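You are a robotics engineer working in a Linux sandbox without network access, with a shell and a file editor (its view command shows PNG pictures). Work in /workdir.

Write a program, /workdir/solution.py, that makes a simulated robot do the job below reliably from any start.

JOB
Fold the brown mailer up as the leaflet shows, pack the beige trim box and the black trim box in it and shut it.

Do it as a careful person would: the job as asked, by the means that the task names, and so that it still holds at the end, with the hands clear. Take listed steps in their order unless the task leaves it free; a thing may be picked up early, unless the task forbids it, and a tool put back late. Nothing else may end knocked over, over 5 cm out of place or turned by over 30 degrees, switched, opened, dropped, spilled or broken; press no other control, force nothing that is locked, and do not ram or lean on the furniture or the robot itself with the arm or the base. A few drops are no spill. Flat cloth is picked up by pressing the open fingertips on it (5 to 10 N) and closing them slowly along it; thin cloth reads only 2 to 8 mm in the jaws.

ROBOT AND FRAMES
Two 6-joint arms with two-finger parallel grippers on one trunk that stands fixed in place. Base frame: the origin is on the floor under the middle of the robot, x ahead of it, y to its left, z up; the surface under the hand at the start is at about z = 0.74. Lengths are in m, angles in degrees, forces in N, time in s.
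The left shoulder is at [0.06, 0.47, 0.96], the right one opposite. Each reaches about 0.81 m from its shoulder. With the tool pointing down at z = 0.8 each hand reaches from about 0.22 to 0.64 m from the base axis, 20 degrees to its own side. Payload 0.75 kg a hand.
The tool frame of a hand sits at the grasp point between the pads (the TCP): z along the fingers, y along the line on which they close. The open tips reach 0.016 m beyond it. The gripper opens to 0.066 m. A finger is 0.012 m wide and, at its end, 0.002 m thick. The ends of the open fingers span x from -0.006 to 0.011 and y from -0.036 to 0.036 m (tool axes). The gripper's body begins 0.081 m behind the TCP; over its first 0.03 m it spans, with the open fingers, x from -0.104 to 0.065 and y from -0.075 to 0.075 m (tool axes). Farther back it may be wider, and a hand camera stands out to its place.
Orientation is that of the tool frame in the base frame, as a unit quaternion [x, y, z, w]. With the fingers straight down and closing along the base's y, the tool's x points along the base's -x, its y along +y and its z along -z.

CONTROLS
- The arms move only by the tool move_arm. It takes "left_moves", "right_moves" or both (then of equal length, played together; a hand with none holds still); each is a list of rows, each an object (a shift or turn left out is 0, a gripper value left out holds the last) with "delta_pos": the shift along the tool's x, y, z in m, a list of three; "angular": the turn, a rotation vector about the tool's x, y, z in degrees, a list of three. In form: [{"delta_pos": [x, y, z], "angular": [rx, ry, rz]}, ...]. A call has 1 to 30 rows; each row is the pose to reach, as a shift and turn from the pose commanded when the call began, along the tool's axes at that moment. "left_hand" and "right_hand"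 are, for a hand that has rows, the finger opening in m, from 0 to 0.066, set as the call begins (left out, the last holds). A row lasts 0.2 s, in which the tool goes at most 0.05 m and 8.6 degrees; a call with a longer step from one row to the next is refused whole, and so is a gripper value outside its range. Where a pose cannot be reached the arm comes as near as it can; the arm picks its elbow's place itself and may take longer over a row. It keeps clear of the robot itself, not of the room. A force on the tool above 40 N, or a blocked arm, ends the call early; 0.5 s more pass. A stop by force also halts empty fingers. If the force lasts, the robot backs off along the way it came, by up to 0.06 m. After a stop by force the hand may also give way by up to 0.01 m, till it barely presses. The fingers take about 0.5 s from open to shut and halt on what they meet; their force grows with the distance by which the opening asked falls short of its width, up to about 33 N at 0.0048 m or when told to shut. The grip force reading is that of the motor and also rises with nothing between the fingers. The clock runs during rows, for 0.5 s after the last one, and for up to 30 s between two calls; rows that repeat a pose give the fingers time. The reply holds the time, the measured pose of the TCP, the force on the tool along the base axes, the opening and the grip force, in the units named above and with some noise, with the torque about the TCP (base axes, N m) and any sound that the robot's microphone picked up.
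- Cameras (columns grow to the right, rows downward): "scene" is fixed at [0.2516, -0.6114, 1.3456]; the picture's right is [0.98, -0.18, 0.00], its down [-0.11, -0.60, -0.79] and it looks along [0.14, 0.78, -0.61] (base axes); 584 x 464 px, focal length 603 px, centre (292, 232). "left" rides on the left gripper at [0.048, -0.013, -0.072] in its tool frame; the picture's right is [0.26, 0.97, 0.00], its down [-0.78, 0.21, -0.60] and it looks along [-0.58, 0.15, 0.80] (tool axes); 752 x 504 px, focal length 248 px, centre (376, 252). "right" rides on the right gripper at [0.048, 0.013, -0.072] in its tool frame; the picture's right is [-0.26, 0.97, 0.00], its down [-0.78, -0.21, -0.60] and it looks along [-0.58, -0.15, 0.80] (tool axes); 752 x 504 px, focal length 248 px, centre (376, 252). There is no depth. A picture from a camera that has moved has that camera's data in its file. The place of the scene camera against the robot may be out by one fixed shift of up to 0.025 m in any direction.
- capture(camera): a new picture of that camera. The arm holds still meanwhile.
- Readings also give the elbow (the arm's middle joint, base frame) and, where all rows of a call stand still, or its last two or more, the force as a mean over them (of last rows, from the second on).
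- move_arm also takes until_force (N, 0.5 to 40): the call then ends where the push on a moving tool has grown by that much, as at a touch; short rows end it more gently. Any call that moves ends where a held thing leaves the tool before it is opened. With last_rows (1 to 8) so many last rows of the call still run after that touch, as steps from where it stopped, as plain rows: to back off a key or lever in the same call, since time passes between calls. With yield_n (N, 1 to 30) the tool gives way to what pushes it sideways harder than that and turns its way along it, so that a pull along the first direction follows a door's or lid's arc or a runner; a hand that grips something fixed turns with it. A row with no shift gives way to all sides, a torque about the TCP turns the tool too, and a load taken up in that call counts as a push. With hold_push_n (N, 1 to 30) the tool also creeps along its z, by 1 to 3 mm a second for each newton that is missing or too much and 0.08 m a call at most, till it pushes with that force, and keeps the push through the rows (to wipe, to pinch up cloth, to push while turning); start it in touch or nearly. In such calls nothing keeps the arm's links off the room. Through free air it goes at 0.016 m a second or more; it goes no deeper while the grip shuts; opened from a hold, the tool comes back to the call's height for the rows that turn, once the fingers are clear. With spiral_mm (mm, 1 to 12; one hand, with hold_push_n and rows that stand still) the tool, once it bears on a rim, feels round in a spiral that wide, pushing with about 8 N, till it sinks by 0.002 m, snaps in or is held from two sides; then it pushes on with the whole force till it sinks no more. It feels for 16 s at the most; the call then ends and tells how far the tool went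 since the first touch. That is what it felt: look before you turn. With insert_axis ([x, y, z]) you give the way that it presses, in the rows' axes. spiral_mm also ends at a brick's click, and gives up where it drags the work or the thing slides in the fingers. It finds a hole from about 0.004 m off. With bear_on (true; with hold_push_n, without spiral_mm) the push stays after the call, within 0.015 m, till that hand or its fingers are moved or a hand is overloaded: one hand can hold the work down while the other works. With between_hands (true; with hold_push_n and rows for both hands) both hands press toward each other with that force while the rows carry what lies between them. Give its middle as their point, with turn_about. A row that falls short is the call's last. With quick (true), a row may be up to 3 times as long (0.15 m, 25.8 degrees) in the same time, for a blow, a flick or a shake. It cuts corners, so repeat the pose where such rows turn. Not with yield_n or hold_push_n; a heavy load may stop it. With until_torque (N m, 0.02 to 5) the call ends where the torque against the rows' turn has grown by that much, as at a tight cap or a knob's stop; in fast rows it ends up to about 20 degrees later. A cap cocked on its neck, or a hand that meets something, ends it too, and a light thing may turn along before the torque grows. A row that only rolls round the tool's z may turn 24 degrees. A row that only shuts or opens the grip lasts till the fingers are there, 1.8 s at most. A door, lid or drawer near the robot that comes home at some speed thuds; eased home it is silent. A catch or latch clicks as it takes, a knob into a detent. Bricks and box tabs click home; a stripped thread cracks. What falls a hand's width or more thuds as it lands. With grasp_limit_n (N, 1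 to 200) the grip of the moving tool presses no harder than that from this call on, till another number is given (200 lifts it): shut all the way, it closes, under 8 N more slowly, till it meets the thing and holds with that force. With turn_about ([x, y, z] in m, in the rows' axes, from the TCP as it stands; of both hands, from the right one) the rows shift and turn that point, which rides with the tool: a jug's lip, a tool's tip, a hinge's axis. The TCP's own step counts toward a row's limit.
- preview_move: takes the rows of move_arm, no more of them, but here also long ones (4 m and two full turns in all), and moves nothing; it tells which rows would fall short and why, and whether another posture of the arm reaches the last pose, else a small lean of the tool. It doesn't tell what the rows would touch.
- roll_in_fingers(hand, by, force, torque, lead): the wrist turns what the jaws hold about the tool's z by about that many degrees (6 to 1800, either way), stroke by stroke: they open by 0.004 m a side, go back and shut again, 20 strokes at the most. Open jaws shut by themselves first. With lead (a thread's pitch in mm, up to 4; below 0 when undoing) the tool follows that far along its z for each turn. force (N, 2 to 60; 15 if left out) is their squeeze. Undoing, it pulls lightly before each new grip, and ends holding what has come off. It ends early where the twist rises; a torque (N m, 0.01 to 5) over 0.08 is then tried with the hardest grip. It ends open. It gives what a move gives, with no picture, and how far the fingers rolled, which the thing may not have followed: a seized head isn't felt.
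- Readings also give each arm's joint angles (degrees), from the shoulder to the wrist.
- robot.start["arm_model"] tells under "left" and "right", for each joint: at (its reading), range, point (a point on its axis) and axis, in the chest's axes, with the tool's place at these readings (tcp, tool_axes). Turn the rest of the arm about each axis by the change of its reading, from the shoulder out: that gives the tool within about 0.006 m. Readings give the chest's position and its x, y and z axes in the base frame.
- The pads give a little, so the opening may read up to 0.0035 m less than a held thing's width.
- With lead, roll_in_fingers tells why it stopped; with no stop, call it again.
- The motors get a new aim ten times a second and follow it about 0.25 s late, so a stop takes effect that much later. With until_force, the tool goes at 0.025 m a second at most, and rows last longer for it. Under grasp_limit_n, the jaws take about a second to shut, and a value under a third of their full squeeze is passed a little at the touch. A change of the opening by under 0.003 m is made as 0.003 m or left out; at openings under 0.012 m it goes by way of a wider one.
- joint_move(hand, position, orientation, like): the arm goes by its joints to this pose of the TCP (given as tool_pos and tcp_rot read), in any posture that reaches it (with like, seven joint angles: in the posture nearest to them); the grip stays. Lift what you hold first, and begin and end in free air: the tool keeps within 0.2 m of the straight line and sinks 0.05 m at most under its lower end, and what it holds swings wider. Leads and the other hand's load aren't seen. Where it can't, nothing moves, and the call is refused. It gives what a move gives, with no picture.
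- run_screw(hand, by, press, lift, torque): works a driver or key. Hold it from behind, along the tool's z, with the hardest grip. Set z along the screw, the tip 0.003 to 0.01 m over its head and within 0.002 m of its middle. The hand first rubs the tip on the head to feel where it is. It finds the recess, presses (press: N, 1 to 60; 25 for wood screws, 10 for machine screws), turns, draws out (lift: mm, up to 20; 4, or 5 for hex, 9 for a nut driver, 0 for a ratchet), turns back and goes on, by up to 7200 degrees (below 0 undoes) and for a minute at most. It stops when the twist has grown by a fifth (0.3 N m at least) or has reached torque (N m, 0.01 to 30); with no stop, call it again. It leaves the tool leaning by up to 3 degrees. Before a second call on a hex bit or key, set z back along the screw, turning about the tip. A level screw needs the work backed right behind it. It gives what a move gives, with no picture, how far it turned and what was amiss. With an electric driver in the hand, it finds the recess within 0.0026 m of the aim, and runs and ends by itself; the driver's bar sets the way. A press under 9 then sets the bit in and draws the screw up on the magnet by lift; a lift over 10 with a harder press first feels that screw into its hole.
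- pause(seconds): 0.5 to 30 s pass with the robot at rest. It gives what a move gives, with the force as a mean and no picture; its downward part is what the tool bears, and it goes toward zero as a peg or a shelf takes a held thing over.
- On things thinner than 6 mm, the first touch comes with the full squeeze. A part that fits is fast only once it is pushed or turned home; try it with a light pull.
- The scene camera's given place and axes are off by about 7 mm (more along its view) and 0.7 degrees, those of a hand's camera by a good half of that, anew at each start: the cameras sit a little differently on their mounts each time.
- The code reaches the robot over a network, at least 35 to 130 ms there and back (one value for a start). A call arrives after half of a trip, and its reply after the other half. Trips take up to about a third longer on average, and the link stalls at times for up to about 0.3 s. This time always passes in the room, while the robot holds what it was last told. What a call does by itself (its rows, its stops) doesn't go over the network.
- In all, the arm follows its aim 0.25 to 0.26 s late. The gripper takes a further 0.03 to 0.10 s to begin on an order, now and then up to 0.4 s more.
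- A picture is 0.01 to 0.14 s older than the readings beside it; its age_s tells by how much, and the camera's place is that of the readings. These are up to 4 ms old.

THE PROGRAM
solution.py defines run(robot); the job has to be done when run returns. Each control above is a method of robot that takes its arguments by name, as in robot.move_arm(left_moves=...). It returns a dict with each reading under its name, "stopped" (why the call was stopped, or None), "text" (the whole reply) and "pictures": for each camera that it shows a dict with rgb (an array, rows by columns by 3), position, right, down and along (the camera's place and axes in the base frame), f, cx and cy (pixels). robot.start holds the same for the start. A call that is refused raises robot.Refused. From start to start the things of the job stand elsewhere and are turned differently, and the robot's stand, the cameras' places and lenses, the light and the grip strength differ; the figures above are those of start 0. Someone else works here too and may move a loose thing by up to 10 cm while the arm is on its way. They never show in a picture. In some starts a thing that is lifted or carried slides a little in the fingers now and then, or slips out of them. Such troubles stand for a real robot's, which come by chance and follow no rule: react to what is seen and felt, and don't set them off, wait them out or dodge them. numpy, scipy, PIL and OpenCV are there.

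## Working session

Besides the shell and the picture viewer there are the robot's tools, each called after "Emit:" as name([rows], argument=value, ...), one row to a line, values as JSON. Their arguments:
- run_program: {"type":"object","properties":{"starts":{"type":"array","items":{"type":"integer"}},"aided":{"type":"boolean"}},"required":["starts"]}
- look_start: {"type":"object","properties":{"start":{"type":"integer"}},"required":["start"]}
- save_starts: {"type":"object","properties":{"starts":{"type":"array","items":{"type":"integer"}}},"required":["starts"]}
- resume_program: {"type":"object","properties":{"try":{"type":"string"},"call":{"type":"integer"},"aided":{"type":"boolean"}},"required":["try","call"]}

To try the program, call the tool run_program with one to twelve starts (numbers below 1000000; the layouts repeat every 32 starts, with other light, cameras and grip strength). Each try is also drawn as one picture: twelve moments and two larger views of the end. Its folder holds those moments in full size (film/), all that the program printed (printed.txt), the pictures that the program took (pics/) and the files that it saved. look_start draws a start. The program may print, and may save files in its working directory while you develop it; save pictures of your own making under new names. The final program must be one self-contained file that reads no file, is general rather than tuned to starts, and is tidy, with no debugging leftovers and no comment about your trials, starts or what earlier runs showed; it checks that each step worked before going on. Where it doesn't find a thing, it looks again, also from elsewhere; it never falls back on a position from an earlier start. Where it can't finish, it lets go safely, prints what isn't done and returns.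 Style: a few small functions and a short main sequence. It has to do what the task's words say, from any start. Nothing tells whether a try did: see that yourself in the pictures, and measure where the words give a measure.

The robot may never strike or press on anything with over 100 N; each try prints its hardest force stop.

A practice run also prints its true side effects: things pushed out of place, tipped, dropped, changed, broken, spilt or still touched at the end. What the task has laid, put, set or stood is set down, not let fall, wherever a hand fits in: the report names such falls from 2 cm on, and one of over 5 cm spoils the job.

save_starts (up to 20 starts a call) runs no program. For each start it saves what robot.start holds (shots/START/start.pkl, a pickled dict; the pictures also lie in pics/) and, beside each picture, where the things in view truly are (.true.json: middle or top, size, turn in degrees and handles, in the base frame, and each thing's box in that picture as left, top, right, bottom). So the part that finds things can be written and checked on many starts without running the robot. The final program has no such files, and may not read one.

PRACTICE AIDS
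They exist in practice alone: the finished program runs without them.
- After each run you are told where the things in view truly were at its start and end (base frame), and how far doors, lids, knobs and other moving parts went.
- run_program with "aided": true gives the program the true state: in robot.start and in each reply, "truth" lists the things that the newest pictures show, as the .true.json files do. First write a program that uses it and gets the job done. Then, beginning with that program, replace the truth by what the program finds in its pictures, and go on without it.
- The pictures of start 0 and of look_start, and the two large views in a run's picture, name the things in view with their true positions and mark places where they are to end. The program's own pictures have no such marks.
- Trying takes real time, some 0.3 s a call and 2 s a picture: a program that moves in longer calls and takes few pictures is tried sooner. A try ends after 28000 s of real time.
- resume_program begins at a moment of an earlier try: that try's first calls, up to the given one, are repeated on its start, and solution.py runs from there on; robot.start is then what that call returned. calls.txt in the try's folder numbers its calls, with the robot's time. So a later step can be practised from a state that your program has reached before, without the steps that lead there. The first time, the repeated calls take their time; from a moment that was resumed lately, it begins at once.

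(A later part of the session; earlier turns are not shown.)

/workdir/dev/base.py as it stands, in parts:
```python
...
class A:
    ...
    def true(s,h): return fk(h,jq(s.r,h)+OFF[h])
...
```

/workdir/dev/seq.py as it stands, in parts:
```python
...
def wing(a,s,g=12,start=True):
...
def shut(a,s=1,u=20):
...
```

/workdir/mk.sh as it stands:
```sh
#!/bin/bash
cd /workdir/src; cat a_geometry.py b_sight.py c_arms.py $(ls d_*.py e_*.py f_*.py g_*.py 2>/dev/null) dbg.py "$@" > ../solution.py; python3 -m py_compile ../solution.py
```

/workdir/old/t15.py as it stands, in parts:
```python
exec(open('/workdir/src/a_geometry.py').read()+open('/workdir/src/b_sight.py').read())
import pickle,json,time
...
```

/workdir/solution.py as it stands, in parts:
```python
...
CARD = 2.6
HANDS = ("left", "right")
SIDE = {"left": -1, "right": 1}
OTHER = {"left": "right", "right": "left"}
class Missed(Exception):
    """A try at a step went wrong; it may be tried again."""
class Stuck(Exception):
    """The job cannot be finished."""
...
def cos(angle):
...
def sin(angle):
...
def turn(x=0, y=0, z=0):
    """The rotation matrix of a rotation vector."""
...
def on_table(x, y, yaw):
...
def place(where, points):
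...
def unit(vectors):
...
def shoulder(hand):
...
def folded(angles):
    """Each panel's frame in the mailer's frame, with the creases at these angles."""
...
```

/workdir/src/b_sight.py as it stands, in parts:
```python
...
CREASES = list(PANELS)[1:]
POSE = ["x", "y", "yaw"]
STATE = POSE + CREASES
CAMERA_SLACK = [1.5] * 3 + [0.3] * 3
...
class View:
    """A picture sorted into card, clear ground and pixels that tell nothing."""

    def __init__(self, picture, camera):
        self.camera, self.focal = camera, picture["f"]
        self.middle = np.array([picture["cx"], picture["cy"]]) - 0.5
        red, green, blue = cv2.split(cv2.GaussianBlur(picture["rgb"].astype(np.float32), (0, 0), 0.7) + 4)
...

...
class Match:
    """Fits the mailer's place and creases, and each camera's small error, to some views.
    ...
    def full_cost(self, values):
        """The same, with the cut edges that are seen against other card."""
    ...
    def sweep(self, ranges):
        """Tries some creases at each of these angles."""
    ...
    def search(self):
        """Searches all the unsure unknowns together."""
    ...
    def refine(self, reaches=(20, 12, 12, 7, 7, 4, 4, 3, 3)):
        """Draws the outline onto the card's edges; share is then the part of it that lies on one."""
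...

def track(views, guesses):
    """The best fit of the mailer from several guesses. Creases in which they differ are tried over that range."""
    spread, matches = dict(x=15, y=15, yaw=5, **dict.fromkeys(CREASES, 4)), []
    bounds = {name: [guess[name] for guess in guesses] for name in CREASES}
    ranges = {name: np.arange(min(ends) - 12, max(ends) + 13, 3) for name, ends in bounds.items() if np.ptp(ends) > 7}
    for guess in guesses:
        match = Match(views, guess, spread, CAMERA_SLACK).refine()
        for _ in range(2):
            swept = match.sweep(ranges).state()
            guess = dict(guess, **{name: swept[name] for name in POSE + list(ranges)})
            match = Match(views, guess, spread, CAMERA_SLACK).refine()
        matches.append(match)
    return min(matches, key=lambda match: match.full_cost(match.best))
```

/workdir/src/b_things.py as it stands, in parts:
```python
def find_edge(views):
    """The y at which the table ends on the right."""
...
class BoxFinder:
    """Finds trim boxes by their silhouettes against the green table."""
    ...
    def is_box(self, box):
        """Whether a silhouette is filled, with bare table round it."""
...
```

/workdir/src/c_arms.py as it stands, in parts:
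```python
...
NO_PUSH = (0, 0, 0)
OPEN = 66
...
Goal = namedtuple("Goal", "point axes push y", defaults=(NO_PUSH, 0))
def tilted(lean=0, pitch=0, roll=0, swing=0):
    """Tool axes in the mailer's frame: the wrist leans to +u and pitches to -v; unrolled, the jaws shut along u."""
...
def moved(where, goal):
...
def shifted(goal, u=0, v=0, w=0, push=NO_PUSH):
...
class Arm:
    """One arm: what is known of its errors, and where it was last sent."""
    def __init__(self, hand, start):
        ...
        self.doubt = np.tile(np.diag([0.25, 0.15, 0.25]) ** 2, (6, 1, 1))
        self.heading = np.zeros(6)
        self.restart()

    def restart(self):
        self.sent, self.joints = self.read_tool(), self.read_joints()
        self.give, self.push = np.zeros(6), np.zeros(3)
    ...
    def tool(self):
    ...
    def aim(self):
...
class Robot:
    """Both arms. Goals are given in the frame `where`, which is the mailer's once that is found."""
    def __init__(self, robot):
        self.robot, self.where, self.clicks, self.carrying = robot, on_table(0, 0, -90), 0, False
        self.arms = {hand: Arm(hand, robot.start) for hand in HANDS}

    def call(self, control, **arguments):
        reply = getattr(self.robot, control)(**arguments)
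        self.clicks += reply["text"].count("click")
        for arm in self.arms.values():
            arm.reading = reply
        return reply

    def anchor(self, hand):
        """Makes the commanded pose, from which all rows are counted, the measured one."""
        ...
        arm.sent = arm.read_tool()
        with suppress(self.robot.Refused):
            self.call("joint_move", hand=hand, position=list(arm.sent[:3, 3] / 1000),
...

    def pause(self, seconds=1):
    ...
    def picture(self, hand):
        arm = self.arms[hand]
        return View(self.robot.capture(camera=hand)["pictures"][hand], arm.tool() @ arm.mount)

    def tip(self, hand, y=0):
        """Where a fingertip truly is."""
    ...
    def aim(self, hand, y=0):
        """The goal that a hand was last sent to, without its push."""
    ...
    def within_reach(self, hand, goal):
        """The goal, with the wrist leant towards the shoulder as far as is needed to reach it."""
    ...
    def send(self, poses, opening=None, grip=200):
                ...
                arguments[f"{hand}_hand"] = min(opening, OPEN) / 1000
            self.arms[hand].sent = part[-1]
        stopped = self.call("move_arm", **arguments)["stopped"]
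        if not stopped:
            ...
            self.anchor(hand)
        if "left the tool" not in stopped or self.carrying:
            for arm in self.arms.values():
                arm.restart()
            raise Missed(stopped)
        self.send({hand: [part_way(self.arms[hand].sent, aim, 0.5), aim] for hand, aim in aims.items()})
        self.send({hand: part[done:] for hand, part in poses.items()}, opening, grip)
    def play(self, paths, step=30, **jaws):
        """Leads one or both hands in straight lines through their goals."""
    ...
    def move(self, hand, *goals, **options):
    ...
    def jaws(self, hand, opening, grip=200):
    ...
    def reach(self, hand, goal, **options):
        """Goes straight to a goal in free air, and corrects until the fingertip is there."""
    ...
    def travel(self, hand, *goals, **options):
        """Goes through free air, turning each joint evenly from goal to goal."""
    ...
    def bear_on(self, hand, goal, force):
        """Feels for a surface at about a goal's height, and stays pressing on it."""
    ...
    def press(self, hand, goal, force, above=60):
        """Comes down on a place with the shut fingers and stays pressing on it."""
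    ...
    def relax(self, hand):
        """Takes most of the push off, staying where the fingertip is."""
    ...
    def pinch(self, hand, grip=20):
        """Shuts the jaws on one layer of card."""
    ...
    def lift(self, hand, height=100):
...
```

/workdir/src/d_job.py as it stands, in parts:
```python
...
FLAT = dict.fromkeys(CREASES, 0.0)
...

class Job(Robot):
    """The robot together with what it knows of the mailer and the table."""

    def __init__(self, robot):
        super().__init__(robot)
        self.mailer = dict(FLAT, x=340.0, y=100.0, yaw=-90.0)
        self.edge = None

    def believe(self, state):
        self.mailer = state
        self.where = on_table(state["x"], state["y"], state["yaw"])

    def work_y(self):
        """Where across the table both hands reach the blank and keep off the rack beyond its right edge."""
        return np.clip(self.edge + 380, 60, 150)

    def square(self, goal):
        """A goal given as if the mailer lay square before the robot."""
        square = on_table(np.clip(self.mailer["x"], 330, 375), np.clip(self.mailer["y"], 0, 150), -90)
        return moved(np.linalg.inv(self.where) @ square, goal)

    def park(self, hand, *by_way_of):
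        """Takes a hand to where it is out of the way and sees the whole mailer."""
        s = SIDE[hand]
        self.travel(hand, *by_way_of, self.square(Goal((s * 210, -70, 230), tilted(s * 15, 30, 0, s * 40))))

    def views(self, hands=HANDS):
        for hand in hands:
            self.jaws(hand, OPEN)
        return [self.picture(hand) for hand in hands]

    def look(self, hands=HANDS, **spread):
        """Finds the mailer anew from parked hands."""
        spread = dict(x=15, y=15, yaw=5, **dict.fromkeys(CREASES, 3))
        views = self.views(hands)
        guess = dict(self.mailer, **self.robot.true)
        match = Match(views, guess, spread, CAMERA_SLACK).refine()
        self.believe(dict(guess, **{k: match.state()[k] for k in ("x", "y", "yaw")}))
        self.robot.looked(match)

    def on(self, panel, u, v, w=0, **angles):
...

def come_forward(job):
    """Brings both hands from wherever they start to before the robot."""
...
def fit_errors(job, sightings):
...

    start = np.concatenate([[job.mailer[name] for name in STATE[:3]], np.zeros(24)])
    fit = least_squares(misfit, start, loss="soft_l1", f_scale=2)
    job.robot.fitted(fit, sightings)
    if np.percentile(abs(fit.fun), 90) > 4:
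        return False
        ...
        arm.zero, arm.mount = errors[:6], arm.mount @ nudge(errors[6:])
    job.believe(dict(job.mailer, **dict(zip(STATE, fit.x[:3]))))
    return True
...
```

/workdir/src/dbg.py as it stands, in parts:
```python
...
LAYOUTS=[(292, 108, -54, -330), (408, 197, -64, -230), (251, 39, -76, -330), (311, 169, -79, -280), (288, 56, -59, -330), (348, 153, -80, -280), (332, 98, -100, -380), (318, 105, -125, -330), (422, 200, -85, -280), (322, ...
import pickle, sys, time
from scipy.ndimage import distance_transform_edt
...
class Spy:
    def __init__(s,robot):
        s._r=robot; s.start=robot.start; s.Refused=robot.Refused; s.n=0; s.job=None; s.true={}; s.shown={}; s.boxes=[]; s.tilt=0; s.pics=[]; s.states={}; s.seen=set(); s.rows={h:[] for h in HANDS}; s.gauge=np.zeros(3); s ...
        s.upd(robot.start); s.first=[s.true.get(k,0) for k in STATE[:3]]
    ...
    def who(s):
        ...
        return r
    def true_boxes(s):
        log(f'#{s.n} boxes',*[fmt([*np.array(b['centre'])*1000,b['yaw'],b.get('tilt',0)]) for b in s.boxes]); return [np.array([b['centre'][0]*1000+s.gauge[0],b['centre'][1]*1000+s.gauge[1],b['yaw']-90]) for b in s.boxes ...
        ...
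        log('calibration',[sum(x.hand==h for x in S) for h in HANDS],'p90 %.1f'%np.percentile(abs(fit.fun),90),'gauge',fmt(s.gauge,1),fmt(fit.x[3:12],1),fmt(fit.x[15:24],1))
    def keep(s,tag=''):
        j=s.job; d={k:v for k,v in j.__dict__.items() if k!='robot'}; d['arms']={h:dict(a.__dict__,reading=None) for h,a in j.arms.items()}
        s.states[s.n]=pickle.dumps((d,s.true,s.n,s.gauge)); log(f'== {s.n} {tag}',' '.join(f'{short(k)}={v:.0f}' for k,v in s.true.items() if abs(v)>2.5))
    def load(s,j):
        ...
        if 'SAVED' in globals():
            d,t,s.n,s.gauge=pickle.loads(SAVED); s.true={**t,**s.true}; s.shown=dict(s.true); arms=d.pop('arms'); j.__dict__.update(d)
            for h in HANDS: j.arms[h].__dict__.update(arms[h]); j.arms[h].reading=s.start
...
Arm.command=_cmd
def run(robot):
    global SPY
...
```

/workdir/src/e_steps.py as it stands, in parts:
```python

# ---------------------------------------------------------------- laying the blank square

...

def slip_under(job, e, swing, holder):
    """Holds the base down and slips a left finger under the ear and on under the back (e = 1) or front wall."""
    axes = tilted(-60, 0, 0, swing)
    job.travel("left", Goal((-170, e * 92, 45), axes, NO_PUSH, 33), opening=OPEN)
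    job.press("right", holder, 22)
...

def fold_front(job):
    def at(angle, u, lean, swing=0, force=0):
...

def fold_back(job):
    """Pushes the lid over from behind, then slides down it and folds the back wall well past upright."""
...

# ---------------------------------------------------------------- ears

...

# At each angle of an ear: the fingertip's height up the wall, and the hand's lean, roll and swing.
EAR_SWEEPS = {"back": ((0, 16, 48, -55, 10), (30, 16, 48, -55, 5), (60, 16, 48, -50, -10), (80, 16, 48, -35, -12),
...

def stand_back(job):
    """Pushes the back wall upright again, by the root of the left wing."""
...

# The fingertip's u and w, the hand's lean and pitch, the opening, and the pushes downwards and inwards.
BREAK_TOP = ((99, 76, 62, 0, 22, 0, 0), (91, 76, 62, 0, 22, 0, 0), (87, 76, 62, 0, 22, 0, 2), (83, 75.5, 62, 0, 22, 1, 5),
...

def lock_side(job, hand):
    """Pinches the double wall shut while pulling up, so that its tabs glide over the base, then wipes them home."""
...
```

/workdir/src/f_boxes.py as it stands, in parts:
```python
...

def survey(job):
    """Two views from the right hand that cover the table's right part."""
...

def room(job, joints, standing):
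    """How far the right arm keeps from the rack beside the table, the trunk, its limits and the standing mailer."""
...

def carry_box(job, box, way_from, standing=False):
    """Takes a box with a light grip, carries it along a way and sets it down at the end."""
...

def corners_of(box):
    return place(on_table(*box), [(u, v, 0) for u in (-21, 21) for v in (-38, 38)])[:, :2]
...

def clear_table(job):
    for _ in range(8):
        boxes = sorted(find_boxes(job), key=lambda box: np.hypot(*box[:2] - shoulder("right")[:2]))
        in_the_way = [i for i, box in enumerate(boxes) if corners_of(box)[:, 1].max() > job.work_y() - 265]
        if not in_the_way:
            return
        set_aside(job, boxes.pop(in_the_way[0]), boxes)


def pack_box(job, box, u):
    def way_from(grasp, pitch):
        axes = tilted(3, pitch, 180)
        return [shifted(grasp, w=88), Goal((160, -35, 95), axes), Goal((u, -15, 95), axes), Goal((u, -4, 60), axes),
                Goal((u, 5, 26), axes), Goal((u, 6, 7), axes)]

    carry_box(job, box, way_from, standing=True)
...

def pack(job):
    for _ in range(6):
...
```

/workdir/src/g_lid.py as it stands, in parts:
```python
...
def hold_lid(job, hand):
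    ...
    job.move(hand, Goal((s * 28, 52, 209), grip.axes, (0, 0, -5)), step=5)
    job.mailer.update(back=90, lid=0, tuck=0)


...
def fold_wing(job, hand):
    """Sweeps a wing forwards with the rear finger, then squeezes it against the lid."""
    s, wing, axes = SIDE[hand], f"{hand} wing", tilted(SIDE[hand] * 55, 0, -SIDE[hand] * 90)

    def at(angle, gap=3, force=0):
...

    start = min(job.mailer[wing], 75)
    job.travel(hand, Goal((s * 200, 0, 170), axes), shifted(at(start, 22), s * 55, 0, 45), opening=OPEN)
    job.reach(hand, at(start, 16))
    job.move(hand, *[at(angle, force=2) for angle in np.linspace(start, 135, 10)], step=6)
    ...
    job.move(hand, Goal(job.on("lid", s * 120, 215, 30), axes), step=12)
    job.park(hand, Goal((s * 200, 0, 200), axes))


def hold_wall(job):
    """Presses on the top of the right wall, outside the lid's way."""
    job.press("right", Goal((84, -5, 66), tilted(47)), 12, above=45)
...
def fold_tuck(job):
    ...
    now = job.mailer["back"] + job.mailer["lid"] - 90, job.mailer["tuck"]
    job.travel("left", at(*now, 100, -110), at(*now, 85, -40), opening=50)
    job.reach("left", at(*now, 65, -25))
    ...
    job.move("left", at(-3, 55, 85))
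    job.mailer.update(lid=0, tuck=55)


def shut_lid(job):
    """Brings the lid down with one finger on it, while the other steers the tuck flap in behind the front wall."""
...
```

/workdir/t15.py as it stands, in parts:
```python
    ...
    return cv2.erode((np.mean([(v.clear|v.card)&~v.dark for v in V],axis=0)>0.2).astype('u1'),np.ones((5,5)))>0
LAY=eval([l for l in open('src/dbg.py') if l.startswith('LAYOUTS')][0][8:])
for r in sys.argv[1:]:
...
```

```bash
cd /workdir; python3 - <<'E'
def edit(p,*pairs):
    s=open(p).read()
    for a,b in pairs:
        assert s.count(a)==1,(p,a,s.count(a))
        s=s.replace(a,b)
    open(p,'w').write(s)
def cut(p,a,b,new):
    s=open(p).read(); i=s.index(a); j=s.index(b,i) if b else len(s); open(p,'w').write(s[:i]+new+s[j:])

edit('src/b_sight.py',
('''    def __init__(self, picture, camera):
''','''    def __init__(self, picture, camera):
        self.unhidden = None  # the pixels that the hand's own fingers leave free
'''))
cut('src/b_sight.py','def track(views, guesses):',None,'''def track(views, guesses):
    """The best fit of the mailer from several guesses. Creases in which they differ are tried over that range."""
    spread, matches = dict(x=15, y=15, yaw=5, **dict.fromkeys(CREASES, 4)), []
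    bounds = {name: [guess[name] for guess in guesses] for name in CREASES}
    ranges = {name: np.arange(min(ends) - 12, max(ends) + 13, 3) for name, ends in bounds.items() if np.ptp(ends) > 7}
    for guess in guesses:
        match = Match(views, guess, spread, CAMERA_SLACK).refine()
        for _ in range(2):
            swept = match.sweep(ranges).state()
            guess = dict(guess, **{name: swept[name] for name in POSE + list(ranges)})
            match = Match(views, guess, spread, CAMERA_SLACK).refine()
        matches.append(match)
    return min(matches, key=lambda match: match.full_cost(match.best))


def locate(views, guesses):
    """Tracks the mailer; if that fits badly, it is sought farther off, and then with any crease bent otherwise."""
    match = track(views, guesses)
    if match.share < 0.8:
        found = [Match(views, guess, dict(x=50, y=50, yaw=16), CAMERA_SLACK).search().state() for guess in guesses]
        match = track(views, found + [match.state()])
    if match.share < 0.7:
        state = match.state()
        match = track(views, [state] + [dict(state, **{name: state[name] + by for name in CREASES}) for by in (-25, 25)])
    return match
''')

edit('src/c_arms.py',
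('''        self.heading = np.zeros(6)
        self.restart()
''','''        self.heading = np.zeros(6)
        self.skew = 0.0  # the lean at which both open fingertips are level
        self.pictures, self.bright = 0, 0  # how many it took, and in how many each pixel showed more than a finger
        self.restart()
'''),
('''        self.robot, self.where, self.clicks, self.carrying = robot, on_table(0, 0, -90), 0, False
''','''        self.robot, self.where = robot, on_table(0, 0, -90)
        self.clicks, self.carrying, self.busy = 0, False, "left"
'''),
('''        reply = getattr(self.robot, control)(**arguments)
''','''        try:
            reply = getattr(self.robot, control)(**arguments)
        except self.robot.Refused as refusal:
            raise Missed(str(refusal)) from refusal
'''),
("        with suppress(self.robot.Refused):","        with suppress(Missed):"),
('''        return View(self.robot.capture(camera=hand)["pictures"][hand], arm.tool() @ arm.mount)
''','''        view = View(self.robot.capture(camera=hand)["pictures"][hand], arm.tool() @ arm.mount)
        arm.pictures, arm.bright = arm.pictures + 1, arm.bright + np.uint16((view.clear | view.card) & ~view.dark)
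        view.unhidden = cv2.erode(np.uint8(arm.bright > 0.12 * arm.pictures), np.ones((5, 5))) > 0
        return view
'''),
('''            self.arms[hand].sent = part[-1]
''','''            self.arms[hand].sent, self.busy = part[-1], hand
'''),
('''        if "left the tool" not in stopped or self.carrying:
            for arm in self.arms.values():
                arm.restart()
            raise Missed(stopped)
''','''        if "left the tool" not in stopped or self.carrying:
            for arm in self.arms.values():
                arm.restart()
            raise Missed(stopped)
'''))

cut('src/d_job.py','class Job(Robot):','def come_forward','''class Job(Robot):
    """The robot together with what it knows of the mailer and the table."""

    def __init__(self, robot):
        super().__init__(robot)
        self.mailer = dict(FLAT, x=340.0, y=100.0, yaw=-90.0, **{f"{side} tabs": 0 for side in SIDE})
        self.edge = None  # the y at which the table ends on the right; a rack stands beyond
        self.home = None  # where the mailer is to lie for the present work

    def believe(self, state):
        self.mailer = {**self.mailer, **state}
        self.where = on_table(*self.pose())

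    def pose(self):
        return np.array([self.mailer[name] for name in POSE])

    def on(self, panel, u, v, w=0):
        """Where a point of the flat blank lies now."""
        return place(folded(self.mailer)[panel], (u, v, w))

    def square(self, goal):
        """A goal given as if the mailer lay square before the robot."""
        square = on_table(np.clip(self.mailer["x"], 330, 375), np.clip(self.mailer["y"], 0, 150), -90)
        return moved(np.linalg.inv(self.where) @ square, goal)

    def lookout(self, hand, aside=0):
        """Where a hand is out of the way and sees the whole mailer."""
        s = SIDE[hand]
        return self.square(Goal((s * (210 - aside), -70, 230 + aside), tilted(s * 15, 30 - aside / 6, 0, s * 40)))

    def park(self, hand, *by_way_of):
        self.travel(hand, *by_way_of, self.lookout(hand))

    def views(self, hands=HANDS):
        for hand in hands:
            self.jaws(hand, OPEN)
        return [self.picture(hand) for hand in hands]

    def look(self, expected=None, hands=HANDS):
        """Finds the mailer anew, which may be as it was or as expected. If it shows badly, looks from elsewhere."""
        guesses = [self.mailer] + ([{**self.mailer, **expected}] if expected else [])
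        for aside in (30, 60, 0):
            match = locate(self.views(hands), guesses)
            if match.share > 0.6:
                return self.believe(match.state())
            for hand in hands:
                self.travel(hand, self.lookout(hand, aside))
        raise Stuck("the mailer is lost from sight")

    def back_out(self, hand):
        """Lets go, draws a hand back along its fingers and parks it."""
        self.anchor(hand)
        self.arms[hand].restart()
        here = self.aim(hand)
        if np.linalg.norm(here.point - self.lookout(hand).point) > 70:
            if 0.7 < self.arms[hand].opening() < 15:
                self.jaws(hand, 30)
            back = here._replace(point=here.point - here.axes[:, 2] * np.clip(260 - here.point[2], 10, 100))
            self.move(hand, self.within_reach(hand, back), step=15)
            self.move(hand, self.within_reach(hand, shifted(back, w=max(150 - back.point[2], 0))))
        self.park(hand)

    def withdraw(self):
        """Clears both hands from whatever they were at, the busy one first."""
        for hand in (self.busy, OTHER[self.busy]):
            for _ in range(3):
                with suppress(Missed):
                    self.back_out(hand)
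                    break

    def attempt(self, step, *arguments):
        """Tries a step, and clears the hands if it goes wrong."""
        try:
            step(self, *arguments)
        except Missed as mishap:
            print(f"{step.__name__}: {mishap}")
            self.withdraw()


''')
edit('src/d_job.py',
("    job.robot.fitted(fit, sightings)\n",""),
("    start = np.concatenate([[job.mailer[name] for name in STATE[:3]], np.zeros(24)])\n    fit = least_squares(misfit, start, loss","    fit = least_squares(misfit, np.concatenate([job.pose(), np.zeros(24)]), loss"),
("job.believe(dict(job.mailer, **dict(zip(STATE, fit.x[:3]))))","job.believe(dict(zip(POSE, fit.x)))"))

cut('src/e_steps.py','# ---------------------------------------------------------------- laying','def slip_under','''# ---------------------------------------------------------------- keeping the mailer in its place

def drag(job):
    """Slides the flat blank towards its home under a fingertip of each hand."""
    start, paths = job.pose(), {}
    for hand, s in SIDE.items():
        spot = min(((s * 150, 25, CARD), (s * 110, 85, CARD), (s * 105, 180, CARD)),
                   key=lambda spot: abs(place(job.where, spot)[0] - 350))
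        axes = job.square(Goal(spot, tilted(s * 15))).axes
        job.press(hand, Goal(spot, axes), 5)
        points = [place(np.linalg.inv(job.where) @ on_table(*start + (job.home - start) * share), spot)
                  for share in np.linspace(0, 1.1, 5)]
        paths[hand] = [job.within_reach(hand, Goal(b, axes, unit(b - a) * 2.5 + (0, 0, -5)))
                       for a, b in zip(points, points[1:])]
    job.play(paths, step=20)
    job.believe(dict(zip(POSE, job.home)))
    for hand in HANDS:
        job.lift(hand, 60)
        job.park(hand)


def hold_front(job, hand, force=18):
    """Pinches the front wall, keeping it upright and the mailer down on the table."""
    s = SIDE[hand]
    grip = Goal((s * 32, job.on("front", 0, -100, CARD / 2)[1], 44), tilted(s * 35, 0, s * 90))
    job.travel(hand, shifted(grip, s * 120, -10, 130), shifted(grip, s * 35, 0, 60), opening=44)
    job.reach(hand, shifted(grip, s * 18, 0, 32))
    job.move(hand, grip, step=10)
    job.pinch(hand)
    job.move(hand, shifted(grip, w=-1, push=(0, 0, -force)))


def let_go(job, hand):
    s = SIDE[hand]
    job.relax(hand)
    job.jaws(hand, 30)
    job.move(hand, shifted(job.aim(hand), s * 35, 0, 60))
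    job.park(hand, shifted(job.aim(hand), s * 85, -10, 70))


def slide(job):
    """Slides the mailer to its home by its front wall."""
    hand = "left" if job.mailer["y"] + job.home[1] > 120 else "right"
    hold_front(job, hand, 0)
    grip = job.aim(hand)
    job.believe(dict(zip(POSE, job.home)))
    job.move(hand, grip, grip, step=12)
    let_go(job, hand)


def bring_home(job, slack=(12, 12, 4)):
    for _ in range(5):
        if np.all(abs(job.pose() - job.home) < slack) or job.mailer["lid"] > 25:
            return
        before = dict(zip(POSE, job.pose()))
        job.attempt(slide if job.mailer["front"] > 70 else drag)
        job.look(before)
    if np.any(abs(job.pose() - job.home) > (40, 40, 15)):
        raise Stuck("the mailer cannot be laid square")


def fold(job, marks, step, *arguments, besides=None):
    """Repeats a step until the mailer is seen past all its marks. Other creases may move, as given in besides."""
    def short():
        return [name for name, mark in marks.items() if job.mailer[name] < mark]

    for _ in range(4):
        if not short():
            return
        bring_home(job, (25, 25, 9))
        job.attempt(step, *arguments)
        job.look({**{name: mark + 10 for name, mark in marks.items()}, **(besides or {})})
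    if short():
        raise Stuck(f"the mailer's {' and '.join(short())} would not fold")


# ---------------------------------------------------------------- front and back walls

def prick_up(job, s, edge, v, press, grip, angle):
    """Catches a flat panel's edge with one fingertip and tips it up about the other, so that a finger fits under."""
    hand = "left" if place(job.where, (s * 125, 0, 0))[1] > 0 else "right"
    arm = job.arms[hand]
    lean = s * 2.3 + arm.skew
    level = Goal((s * (edge - 45), v, 0), tilted(lean), NO_PUSH, s * 17)
    job.travel(hand, shifted(level, w=60), opening=OPEN)
    job.reach(hand, shifted(level, w=10))
    job.bear_on(hand, shifted(level, w=2), press)
    middle = job.tip(hand)
    job.jaws(hand, 0, grip)
    opening = arm.opening()
    if opening < 30:
        arm.skew -= 2 * np.sign(job.tip(hand)[0] - middle[0])
        raise Missed("a fingertip slid over the card")
    pivot = job.aim(hand, s * opening / 2)
    tipped = pivot._replace(axes=tilted(lean - s * angle), push=(0, 0, -press))
    job.move(hand, tipped)
    job.pause()
    job.move(hand, shifted(tipped, w=2), opening=opening + 4)
    job.move(hand, shifted(pivot, w=45))
    job.park(hand)


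''')
edit('src/e_steps.py',
('''    axes = tilted(-60, 0, 0, swing)
    job.travel("left", Goal((-170''','''    axes, wall = tilted(-60, 0, 0, swing), "back" if e > 0 else "front"
    if job.mailer[wall] < 10:
        fold(job, {f"left {wall} ear": 12}, prick_up, -1, 133.5, e * 81, 16, 8, 38)
    job.travel("left", Goal((-170'''))
cut('src/e_steps.py','def fold_front(job):','def fold_back','''def lift_front(job):
    def at(angle, u=-72, force=0):
        point, inwards = outside_wall(-1, angle, u, 37)
        push = inwards * force + (2 * bool(force), 0, 0)
        return Goal(point - (0, 8, 4), tilted(-60 + 10 * sin(angle) ** 2, 0, 0, -8 * cos(angle)), push, 33)

    slip_under(job, -1, -8, Goal((45, 20, CARD), tilted(27)))
    job.move("left", *[at(angle, force=3) for angle in (20, 30, 45, 60, 75, 90, 98)], step=4)
    job.pause()
    job.move("left", *[at(angle, -78) for angle in (80, 60, 45)], at(45, -165))
    job.lift("right")
    job.park("right")
    job.park("left", Goal((-200, -70, 120), tilted(-45)))


def fold_front(job):
    """Comes down before the front wall's top edge and folds the wall well past upright."""
    def at(angle, force=0):
        r, gap = (np.interp(angle, (30, 60, 90, 120, 150), keys) for keys in ((62, 56, 48, 45, 44), (17, 15, 9, 5, 3)))
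        point, inwards = outside_wall(-1, angle, -30, r, gap)
        return Goal(point, tilted(-30), inwards * force)

    job.press("right", Goal((45, 20, CARD), tilted(27)), 22)
    rest = min(job.mailer["front"], 75)
    job.travel("left", shifted(at(rest), -30, -12, 60), opening=0)
    job.reach("left", shifted(at(rest), -12, -12, 22))
    job.move("left", shifted(at(rest), v=-10), *[at(angle, 2) for angle in np.linspace(rest, 148, 9)], step=6)
    job.pause(8)
    job.move("left", *[at(angle) for angle in (130, 110, 90, 70)], shifted(at(70), -30, -5, 55), step=10)
    job.lift("right")
    job.park("right")
    job.park("left")


''')
cut('src/e_steps.py','# ---------------------------------------------------------------- ears','# At each angle of an ear','''def raise_walls(job):
    for side in ("right", "left"):
        fold(job, {f"{side} inner": 9}, prick_up, SIDE[side], 217.5, 0, 22, 13, 38)
    fold(job, {"back": 25}, lift_back)
    fold(job, {"front": 32}, lift_front)
    fold(job, {"front": 73}, fold_front, besides={f"{side} front ear": -8 for side in SIDE})
    fold(job, {"back": 75}, fold_back, besides={f"{side} back ear": -12 for side in SIDE})


# ---------------------------------------------------------------- ears

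''')
cut('src/e_steps.py','def stand_back(job):','# The fingertip\'s u and w','''def fold_two_ears(job, hand):
    hold_front(job, OTHER[hand])
    job.look({"front": 88}, [hand])
    for wall in ("back", "front"):
        if job.mailer[f"{hand} {wall} ear"] < 82:
            fold_ear(job, hand, wall)
    job.park(hand)
    let_go(job, OTHER[hand])


def stand_back(job):
    """Pushes the back wall upright again, by the root of the left wing."""
    def at(angle, u=-98, gap=0, force=0):
        point, inwards = outside_wall(1, angle, u, 98, gap + 6)
        return Goal(point, tilted(-62, 0, 30, -25), inwards * force)

    rest = min(job.mailer["back"] - 4, 62)
    hold_front(job, "right")
    job.travel("left", Goal((-200, 20, 130), tilted(-50)), at(rest, -170, 8), opening=0)
    job.move("left", at(rest, gap=8), at(75, force=0.5), at(92, force=1), step=10)
    job.pause()
    job.move("left", at(75), at(75, -170, 10), step=15)
    job.park("left", Goal((-200, 20, 130), tilted(-50)))
    let_go(job, "right")


def fold_ears(job):
    for side in ("right", "left"):
        fold(job, {f"{side} back ear": 82, f"{side} front ear": 82}, fold_two_ears, side, besides={"back": 68})
    fold(job, {"back": 78}, stand_back)


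# ---------------------------------------------------------------- side walls

def raise_side(job, hand):
    """Slips the shut fingers under a side flap and stands it up."""
    s, rest = SIDE[hand], job.mailer[f"{hand} outer"]

    def at(angle, r, lean, along=0, up=0):
        point = (s * (88 + r * cos(angle) + 2 * sin(angle)), -5, r * sin(angle))
        return Goal(point, tilted(s * lean), (-s * (along * cos(angle) + up * sin(angle)), 0, up * cos(angle)))

    if rest < 20:
        job.travel(hand, Goal((s * 234, -5, 60), tilted(s * 32)), opening=0)
        job.reach(hand, Goal((s * 232, -5, 5), tilted(s * 32)))
        job.move(hand, Goal((s * 215, -5, 4), tilted(s * 32), (-s, 0, 0)), step=6)
        way = [at(12, 122, 32, 1.5), at(25, 117, 36, 1.5), at(40, 104, 44), at(55, 80, 52)]
    else:
        job.travel(hand, Goal((s * 225, -5, 90), tilted(s * 55)), opening=0)
        job.reach(hand, Goal((s * 215, -5, 22), tilted(s * 58)))
        way = [at(20, 62, 62), at(40, 54, 62), at(55, 54, 60)]
    job.move(hand, *way, at(70, 60, 55, up=2), at(80, 56, 58, up=2), step=8)


''')
cut('src/e_steps.py','def lock_side(job, hand):',None,'''def lock_side(job, hand, clicks):
    """Pinches the double wall shut while pulling up, so that its tabs glide over the base, then wipes them home."""
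    s = SIDE[hand]

    def at(opening, w, down=0):
        return Goal((s * 89.5, -3, w), tilted(0, 25), (0, 0, -down), -s * opening / 2)

    for pull, grip in ((3, 8), (5, 12), (5, 6), (7, 10)):
        job.move(hand, at(26, 21), opening=26)
        job.move(hand, at(12, 21, -pull), opening=0)
        job.pause(0.5)
        job.move(hand, at(9, 22), opening=0, grip=grip)
        job.pause(0.5)
        job.move(hand, at(9, 20, grip), at(9, 16, 2 * grip), step=2)
        job.relax(hand)
        if job.clicks < clicks:
            job.jaws(hand, 0)
        if job.clicks >= clicks:
            break
    job.jaws(hand, 22)
    job.move(hand, Goal((s * 85, -6, 50), tilted(0, 25)), Goal((s * 85, -25, 105), tilted(0, 25)))
    job.park(hand)


def fold_side(job, hand):
    clicks = job.clicks
    hold_front(job, OTHER[hand])
    job.look(hands=[hand])
    try:
        raise_side(job, hand)
        roll_side(job, hand)
        lock_side(job, hand, clicks + 2)
    finally:
        job.mailer[f"{hand} tabs"] += job.clicks - clicks
    let_go(job, OTHER[hand])


def fold_sides(job):
    for side in ("left", "right"):
        hidden = {f"{side} top": 81, f"{side} inner": 99, f"{side} back ear": 90, f"{side} front ear": 90}
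        fold(job, {f"{side} outer": 82, f"{side} tabs": 1}, fold_side, side, besides=hidden)
        job.believe(hidden)
''')

cut('src/f_boxes.py','def survey(job):','def room(job','''def survey(job, aside=0):
    """Two views from the right hand that cover the table's right part."""
    views = []
    for pitch in (-12, 35):
        job.travel("right", moved(np.linalg.inv(job.where) @ SQUARE, Goal((150 + aside, 325, 260), tilted(0, pitch))))
        views += job.views(["right"])
    return views


def find_boxes(job, count):
    """The places (x, y, yaw) of the boxes on the table. If some are missing, they are sought from elsewhere too."""
    views = []
    for aside in (0, -90, 40):
        views += survey(job, aside)
        job.edge = job.edge or find_edge(views)
        boxes = BoxFinder(views, job.mailer, job.edge).boxes()
        if len(boxes) >= count:
            break
    return boxes


def spot_box(job, box):
    """Finds a box anew from close above it."""
    finder = BoxFinder(job.views(["right"]), job.mailer, job.edge)
    seen = finder.fit(*box[:2])
    seen[2] = box[2] + (seen[2] - box[2] + 90) % 180 - 90
    if np.any(abs(seen - box) > 15) or not finder.is_box(seen):
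        raise Missed("the box has moved")
    return seen


''')
cut('src/f_boxes.py','def carry_box(job','def corners_of','''def check_grip(job):
    if not 15 < job.arms["right"].opening() < 45:
        raise Missed("the box is not in the jaws")


def grasp_box(job, box, pitch, lean):
    """Takes a box with a light grip, and gives the goal at which it was taken."""
    job.travel("right", astride(job, box, pitch, lean, 70), opening=OPEN)
    grasp = astride(job, spot_box(job, box), pitch, lean)
    job.reach("right", shifted(grasp, w=28))
    job.move("right", shifted(grasp, w=7), shifted(grasp, w=7), step=8)
    if job.tip("right")[2] > 17:
        raise Missed("a finger came down on the box")
    job.move("right", grasp, grasp, step=8)
    job.jaws("right", 0, 8)
    check_grip(job)
    return grasp


def carry_box(job, box, way_from, standing=False):
    """Takes a box, carries it along a way and sets it down at the end; one that cannot be taken is drawn nearer."""
    rating, box, pitch, lean = plan_carry(job, box, way_from, standing)
    if rating < 5:
        return pull_box(job, box, standing)
    *way, above, end = way_from(grasp_box(job, box, pitch, lean), pitch)
    job.carrying = True
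    try:
        for goal in way:
            job.move("right", goal, step=25)
            check_grip(job)
        with suppress(Missed):
            job.reach("right", above, step=12)
        check_grip(job)
        job.move("right", end, end, step=4)
    finally:
        job.carrying = False
    job.jaws("right", 48)
    job.move("right", above, way[-1], step=15)


''')
cut('src/f_boxes.py','def clear_table(job):','def pack_box','''def clear_table(job):
    """Moves the boxes out of the blank's way, and lays the blank where both hands reach it."""
    for _ in range(10):
        boxes = sorted(find_boxes(job, 2), key=lambda box: np.hypot(*box[:2] - shoulder("right")[:2]))
        job.home = np.array([350, np.clip(round(job.edge + 380, -1), 60, 150), -90])
        in_the_way = [i for i, box in enumerate(boxes) if corners_of(box)[:, 1].max() > job.home[1] - 265]
        if not in_the_way:
            break
        job.attempt(set_aside, boxes.pop(in_the_way[0]), boxes)
    job.park("right")
    job.look()
    bring_home(job)


''')
cut('src/f_boxes.py','def pack(job):',None,'''def look_inside(job):
    job.travel("right", Goal((0, -45, 135), tilted(3, 13, 180)))
    job.views(["right"])


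def pack(job):
    job.home = np.array([375, 35, -90])
    bring_home(job, (16, 14, 5))
    boxes = find_boxes(job, 2)
    for _ in range(8):
        if not boxes:
            break
        job.attempt(pack_box, min(boxes, key=lambda box: box[0]), -26 if len(boxes) > 1 else 23)
        look_inside(job)
        boxes = find_boxes(job, len(boxes) - 1)
    job.park("right")
    job.look()
''')

edit('src/g_lid.py',
("    job.mailer.update(back=90, lid=0, tuck=0)\n","    job.believe({\"back\": 90, \"lid\": 0, \"tuck\": 0})\n"),
('''    s, wing, axes = SIDE[hand], f"{hand} wing", tilted(SIDE[hand] * 55, 0, -SIDE[hand] * 90)
''','''    s, wing, axes = SIDE[hand], f"{hand} wing", tilted(SIDE[hand] * 55, 0, -SIDE[hand] * 90)
'''),
('''    start = min(job.mailer[wing], 75)
''','''    start = min(job.mailer[wing], 75)
    hold_lid(job, OTHER[hand])
'''),
('''    job.park(hand, Goal((s * 200, 0, 200), axes))
''','''    job.park(hand, Goal((s * 200, 0, 200), axes))
    let_lid_go(job, OTHER[hand])
'''),
('''    job.travel("left", at(*now, 100, -110)''','''    hold_wall(job)
    job.travel("left", at(*now, 100, -110)'''),
('''    job.mailer.update(lid=0, tuck=55)
''','''    job.park("left", at(-3, 40, 100, -110))
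    job.lift("right", 130)
    job.park("right")
'''))
cut('src/g_lid.py','def shut_lid(job):',None,'''# As the lid comes down: its angle, the tuck flap's angle and the hand's pitch.
CRADLE = ((6, 114, 3), (20, 115, 5), (32, 115, 10), (45, 116, 16), (55, 117, 20), (61, 116, 22), (67, 112, 22), (72, 106, 22))


def lid_axes(pitch):
    return turn(x=pitch) @ tilted(-15, 0, 90)


def on_lid(lid, pitch, force=0, gap=1.3):
    return Goal(LID_HINGE + turn(x=lid) @ (10, gap, 78), lid_axes(pitch), (0, 0, -force), 22)


def lower_lid(job, lid, tuck):
    """Brings the lid down with one finger on it, while the other steers the tuck flap in behind the front wall."""
    def on_flap(lid, tuck, pitch, opening, r, gap=1.3, force=0):
        return Goal(on_tuck(lid, tuck, 10, r, gap), lid_axes(pitch), (0, force / 3, -force), -opening / 2)

    def cradled(lid, tuck, pitch, force=3.5):
        return on_flap(lid, tuck, pitch, 44, (44 * cos(lid - pitch) - 1.8) / sin(tuck), force=force)

    pitch = np.interp(lid, (6, 55), (0, 20))
    above = on_flap(lid, tuck, pitch, OPEN, 75, 30)
    job.travel("left", shifted(above, -110, -10, 20), above, opening=OPEN)
    job.reach("left", on_flap(lid, tuck, pitch, OPEN, 47, 14))
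    job.move("left", *[on_flap(lid + 1, angle, pitch, OPEN, 46, force=1) for angle in np.linspace(tuck, 114, 5)], step=6)
    first, *rest = [key for key in CRADLE if key[0] > lid]
    job.move("left", cradled(max(lid, 6), 114, max(pitch, 3), 1), opening=44)
    job.move("left", *[cradled(*key) for key in [first] + rest], on_lid(75, 14, 4), on_lid(80, 5, 4), step=6)


def shut_lid(job):
    lid = job.mailer["back"] + job.mailer["lid"] - 90
    hold_wall(job)
    if lid < 66:
        lower_lid(job, lid, job.mailer["tuck"])
    else:
        job.travel("left", shifted(on_lid(lid, 0), -80, 0, 90), on_lid(lid, 0, gap=30), opening=44)
    job.move("left", on_lid(85, 0, 4), on_lid(90, -3, 5), on_lid(90, -3, 8), step=4)
    job.pause(8)
    for hand in HANDS:
        job.lift(hand, 130)
        job.park(hand)


def close(job):
    job.home = np.array([372, max(job.edge + 340, 35), -90])
    bring_home(job, (16, 14, 5))
    for side in ("right", "left"):
        fold(job, {f"{side} wing": 88}, fold_wing, side)
    fold(job, {"tuck": 42}, fold_tuck)
    fold(job, {"lid": 85}, shut_lid, besides={"lid": 91, "tuck": 88})
''')
open('src/h_main.py','w').write('''

# ---------------------------------------------------------------- the job

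STAGES = (("come to the table", come_forward), ("find the mailer", calibrate), ("make room", clear_table),
          ("raise the front and back walls", raise_walls), ("fold the ears in", fold_ears),
          ("roll the side walls in", fold_sides), ("pack the trim boxes", pack), ("shut the lid", close))


def run(robot):
    job = Job(robot)
    for number, (_, stage) in enumerate(STAGES):
        try:
            stage(job)
        except (Missed, Stuck) as trouble:
            job.withdraw()
            print(f"Stopped: {trouble}. Not done: {', '.join(name for name, _ in STAGES[number:])}.")
            return
    print("The mailer is folded, packed and shut.")
''')

# harness
s=open('src/dbg.py').read()
i=s.index("    def true_boxes(s):"); j=s.index("    def keep(s,tag=''):")
s=s[:i]+s[j:]
s=s[:s.index('def run(robot):')]+'''_locate=locate
def locate(views,guesses):
    t0=time.time(); m=_locate(views,guesses); s=SPY; st=m.state(); t=s.state()
    log(f'#{s.n} look {len(views)} {m.share:.2f} {time.time()-t0:.0f}s',fmt([st[k] for k in POSE]),*(['err',fmt([st[k]-t[k] for k in POSE])] if s.true else []),*[f'{short(k)}:{st[k]:.0f}/{t[k]:.0f}' for k in CREASES if abs(st[k]-t[k])>5])
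    return m
_fit_errors=fit_errors
def fit_errors(job,S):
    ok=_fit_errors(job,S)
    if ok and SPY.true: SPY.gauge=job.pose()-[SPY.true[k] for k in POSE]
    log('calibration',ok,[sum(x.hand==h for x in S) for h in HANDS],'gauge',fmt(SPY.gauge,1),*[fmt(a.zero,1) for a in job.arms.values()]); return ok
_find_boxes=find_boxes
def find_boxes(job,count):
    B=_find_boxes(job,count); log(f'#{SPY.n} boxes edge {job.edge}',*[fmt(b) for b in B],'true',*[fmt([*np.array(b['centre'])*1000,b['yaw'],b.get('tilt',0)]) for b in SPY.boxes]); return B
_plan_carry=plan_carry
def plan_carry(*a):
    r=_plan_carry(*a); log(f'#{SPY.n} plan {r[0]:.0f}',fmt(r[1]),*r[2:]); return r
_attempt=Job.attempt
def _att(job,step,*a):
    SPY.keep(step.__name__+' '+' '.join(f'{x:g}' if np.isscalar(x) and not isinstance(x,str) else x if isinstance(x,str) else '' for x in a[:3])); _attempt(job,step,*a)
Job.attempt=_att
def print(*a,_p=print,**k):
    _p(*a,**k)
    if 'file' not in k: _p(f'!! {SPY.n}',*a,file=_f,flush=True)
FIRST,LAST=0,99
def main(job):
    for name,stage in STAGES[FIRST:LAST]:
        SPY.keep('STAGE '+name); stage(job)
    print('done')
def run(robot):
    global SPY
    SPY=Spy(robot); job=Job(SPY); SPY.load(job)
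    try: main(job)
    except (Missed,Stuck) as e: print('STOPPED',repr(e))
    finally: SPY.keep('end'); SPY.save()
def stepwise():
    Robot.move=lambda s,hand,*goals,**o:[s.play({hand:[g]},**o) for g in goals] if sys._getframe(1).f_code.co_name not in ('travel','reach') else s.play({hand:goals},**o)
'''
s=s.replace("""s.states[s.n]=pickle.dumps((d,s.true,s.n,s.gauge)); log(f'== {s.n} {tag}',' '.join(f'{short(k)}={v:.0f}' for k,v in s.true.items() if abs(v)>2.5))""",
"""s.states[s.n]=zlib.compress(pickle.dumps((d,s.true,s.n,s.gauge))); t=s.true or j.mailer; o={k:v for k,v in t.items() if abs(v-s.kept.get(k,0))>2.5}; s.kept.update(o); log(f'== {s.n}',' '.join(f'{short(k)}={v:.0f}' for k,v in o.items()),'>>',tag)""")
s=s.replace("pickle.loads(SAVED)","pickle.loads(zlib.decompress(SAVED))").replace("import pickle, sys, time","import pickle, sys, time, zlib").replace("s._r=robot;","s._r=robot; s.kept={};")
open('src/dbg.py','w').write(s)
open('src/x1.py','w').write('\n')
open('mk.sh','w').write('''#!/bin/bash
cd /workdir/src; cat [a-h]_*.py dbg.py "$@" > ../solution.py; python3 -m py_compile ../solution.py
''')
E
sed -i 's/\[a-g\]_/[a-h]_/' lib.py; ./mk.sh x1.py; python3 -m pyflakes solution.py 2>/dev/null | head; cat dry.py | head -60; grep -n "def who" -A5 src/dbg.py | cut -c1-260; grep -n "dull=" src/dbg.py | cut -c200-500
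```

```text
# dry.py: runs solution.py's main against a robot that follows perfectly; prints tight clearances
import sys,os
os.chdir('/tmp'); src=open('/workdir/solution.py').read(); exec(src); DRY=True
from scipy.spatial import cKDTree
def log(*a): print(*a)
class Fake:
    class Refused(Exception): pass
    def __init__(s): s.g={h:66. for h in HANDS}; s.q={'left':np.array([-40,0,100,0,50,0.]),'right':np.array([-40,0,100,0,50,0.])}; s.start=s.reading(); s.start['pictures']={h:dict(right=[1,0,0],down=[0,1,0],along=[0,0,1],position=[0,0,0]) for h in HANDS}; s.true={}; s.n=0
    def reading(s):
        r=dict(text='',stopped=None)
        for h in HANDS:
            q=s.job.arms[h].joints if hasattr(s,'job') else s.q[h]; t=chain(h,q)[0]
            r.update({h+'_tool_pos':t[:3,3]/1000,h+'_tcp_rot':Rotation.from_matrix(t[:3,:3]).as_quat(),h+'_joint angles':np.insert(q,2,0),h+'_opening':s.g[h]/1000,h+'_wrist_force':np.zeros(3)})
        return r
    who=Spy.who
    def move_arm(s,**k):
        b=s.job; s.n+=1
        for h in HANDS:
            if h+'_moves' not in k: continue
            s.g[h]=max(k.get(h+'_hand',s.g[h]/1000)*1000,2.6*(k.get('grasp_limit_n',200)<200)); n=len(k[h+'_moves']); rows,s.rows[h]=s.rows[h][:n],s.rows[h][n:]; o=b.arms[OTHER[h]]; who=s.who()
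            if not rows: continue
            c=near(h,[t for t,_ in rows],s.g[h],b.mailer,who.startswith('travel'),cKDTree(np.vstack(list(handpts(o.hand,o.aim(),s.g[o.hand]).values()))[::3]),getattr(b,'edge',None),MARGIN)
            Q=np.array([q for _,q in rows]); lim=Q[:,4].min()<14 or Q[:,4].max()>120 or abs(Q[:,[3,5]]).max()>168 or Q[:,1].min()<-100 or Q[:,2].min()<22
            if c or lim: print(s.n,who,h[0],fmt(place(np.linalg.inv(b.where)@rows[-1][0],fingertip())),*(['q'+fmt(Q.min(0))+fmt(Q.max(0))] if lim else []),'|',c)
        return s.reading()
    def pause(s,**k): return s.reading()
    def joint_move(s,**k): return s.reading()
    def capture(s,*a,**k): pass
    def keep(s,*a): print('==',*a)
MARGIN=10
SPY=Fake(); SPY.rows={h:[] for h in HANDS}; job=Job(SPY); SPY.job=job
if 'SAVED' in globals():
    d,t,n,_=pickle.loads(SAVED); arms=d.pop('arms'); job.__dict__.update(d); SPY.true=t; job.believe({**job.mailer,**t})
    for h in HANDS: job.arms[h].joints=arms[h]['joints']+arms[h]['zero']
for a in job.arms.values(): a.reading=SPY.reading()
for a in sys.argv[1:]: exec(a)
job.believe(job.mailer)
Job.look=lambda s,**k:None; Job.picture=lambda s,h:None; Arm.learn=lambda s:None
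main(job)
67:    def who(s):
68-        f=sys._getframe(2); o=[]
69-        while f:
70-            if f.f_code.co_name not in ('call','send','play','move','picture','pause','<module>','<lambda>','run','main') and f.f_code.co_filename==sys._getframe().f_code.co_filename: o.append(f.f_code.co_name)
71-            f=f.f_back
72-        return '<'.join(o[:2])
t('<')[0] in ('travel','reach','lift','jaws','press') and (np.linalg.norm(e)<6 or 'press' in who)
```

```bash
cd /workdir; python3 - <<'E'
s=open('dry.py').read()
s=s[:s.index("Job.look=lambda")]+'''Job.look=lambda s,expected=None,hands=None:s.believe(expected) if expected and 'x' not in expected else None
Job.picture=lambda s,h:None; Arm.learn=lambda s:None
for st in RUN: st(job)
'''
s=s.replace("r=dict(text='',stopped=None)","r=dict(text='click' if 'lock' in s.who() else '',stopped=None)").replace("2.6*(k.get('grasp_limit_n',200)<200))","(55 if 'prick' in s.who() else 2.6)*(k.get('grasp_limit_n',200)<200))").replace("pickle.loads(SAVED)","pickle.loads(zlib.decompress(SAVED))")
open('dry.py','w').write(s)
E
python3 dry.py "job.edge=-230; job.home=np.array([350,150,-90]); job.mailer.update(x=350,y=150); RUN=[raise_walls,fold_ears,fold_sides,close]; MARGIN=4" 2>&1 | cut -c1-170 | head -90
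```

```text
== prick_up 1 217.5 0
== prick_up -1 217.5 0
== lift_back 
== prick_up -1 133.5 81
31 travel<press r (367 269 173) | rack:-8
32 travel<press r (10 -10 63) | rack:-8
== lift_front 
== prick_up -1 133.5 -81
59 slip_under<lift_front l (-94 -97 34) | rail/innerL:2
60 slip_under<lift_front l (-58 -98 36) | rail/innerL:1
== fold_front 
72 fold_front<attempt l (-30 -19 28) | trunk:-2
== fold_back 
== fold_two_ears right
95 travel<fold_ear r (134 97 54) | rack:1
97 fold_ear<fold_two_ears r (50 42 24) q(41 46 68 63 12 -74)(57 56 92 128 46 -17) | 
98 fold_ear<fold_two_ears r (137 27 55) q(49 38 83 90 14 -59)(56 51 100 111 21 -21) | 
== fold_two_ears left
== stand_back 
== fold_side left
168 roll_side<fold_side l (-74 -6 33) q(31 16 134 -25 6 -48)(42 17 135 80 18 64) | 
169 roll_side<fold_side l (-71 -5 20) q(46 18 128 -56 11 90)(52 22 133 -48 24 102) | 
== fold_side right
== slide 
== fold_wing right
236 travel<fold_wing r (197 -12 170) | rack:-8
237 travel<fold_wing r (176 111 153) | rack:-8
238 reach<fold_wing r (121 105 108) | rack:-8
243 travel<park r (210 -69 227) | rack:-8
== fold_wing left
== fold_tuck 
== shut_lid 
288 lower_lid<shut_lid l (10 -44 77) | rail/tuck:0
289 shut_lid<attempt l (10 -46 67) | rail/tuck:0
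290 lift<shut_lid l (10 -46 130) | rail/tuck:0
291 travel<park l (-210 -70 230) | fing/tuck:0
```

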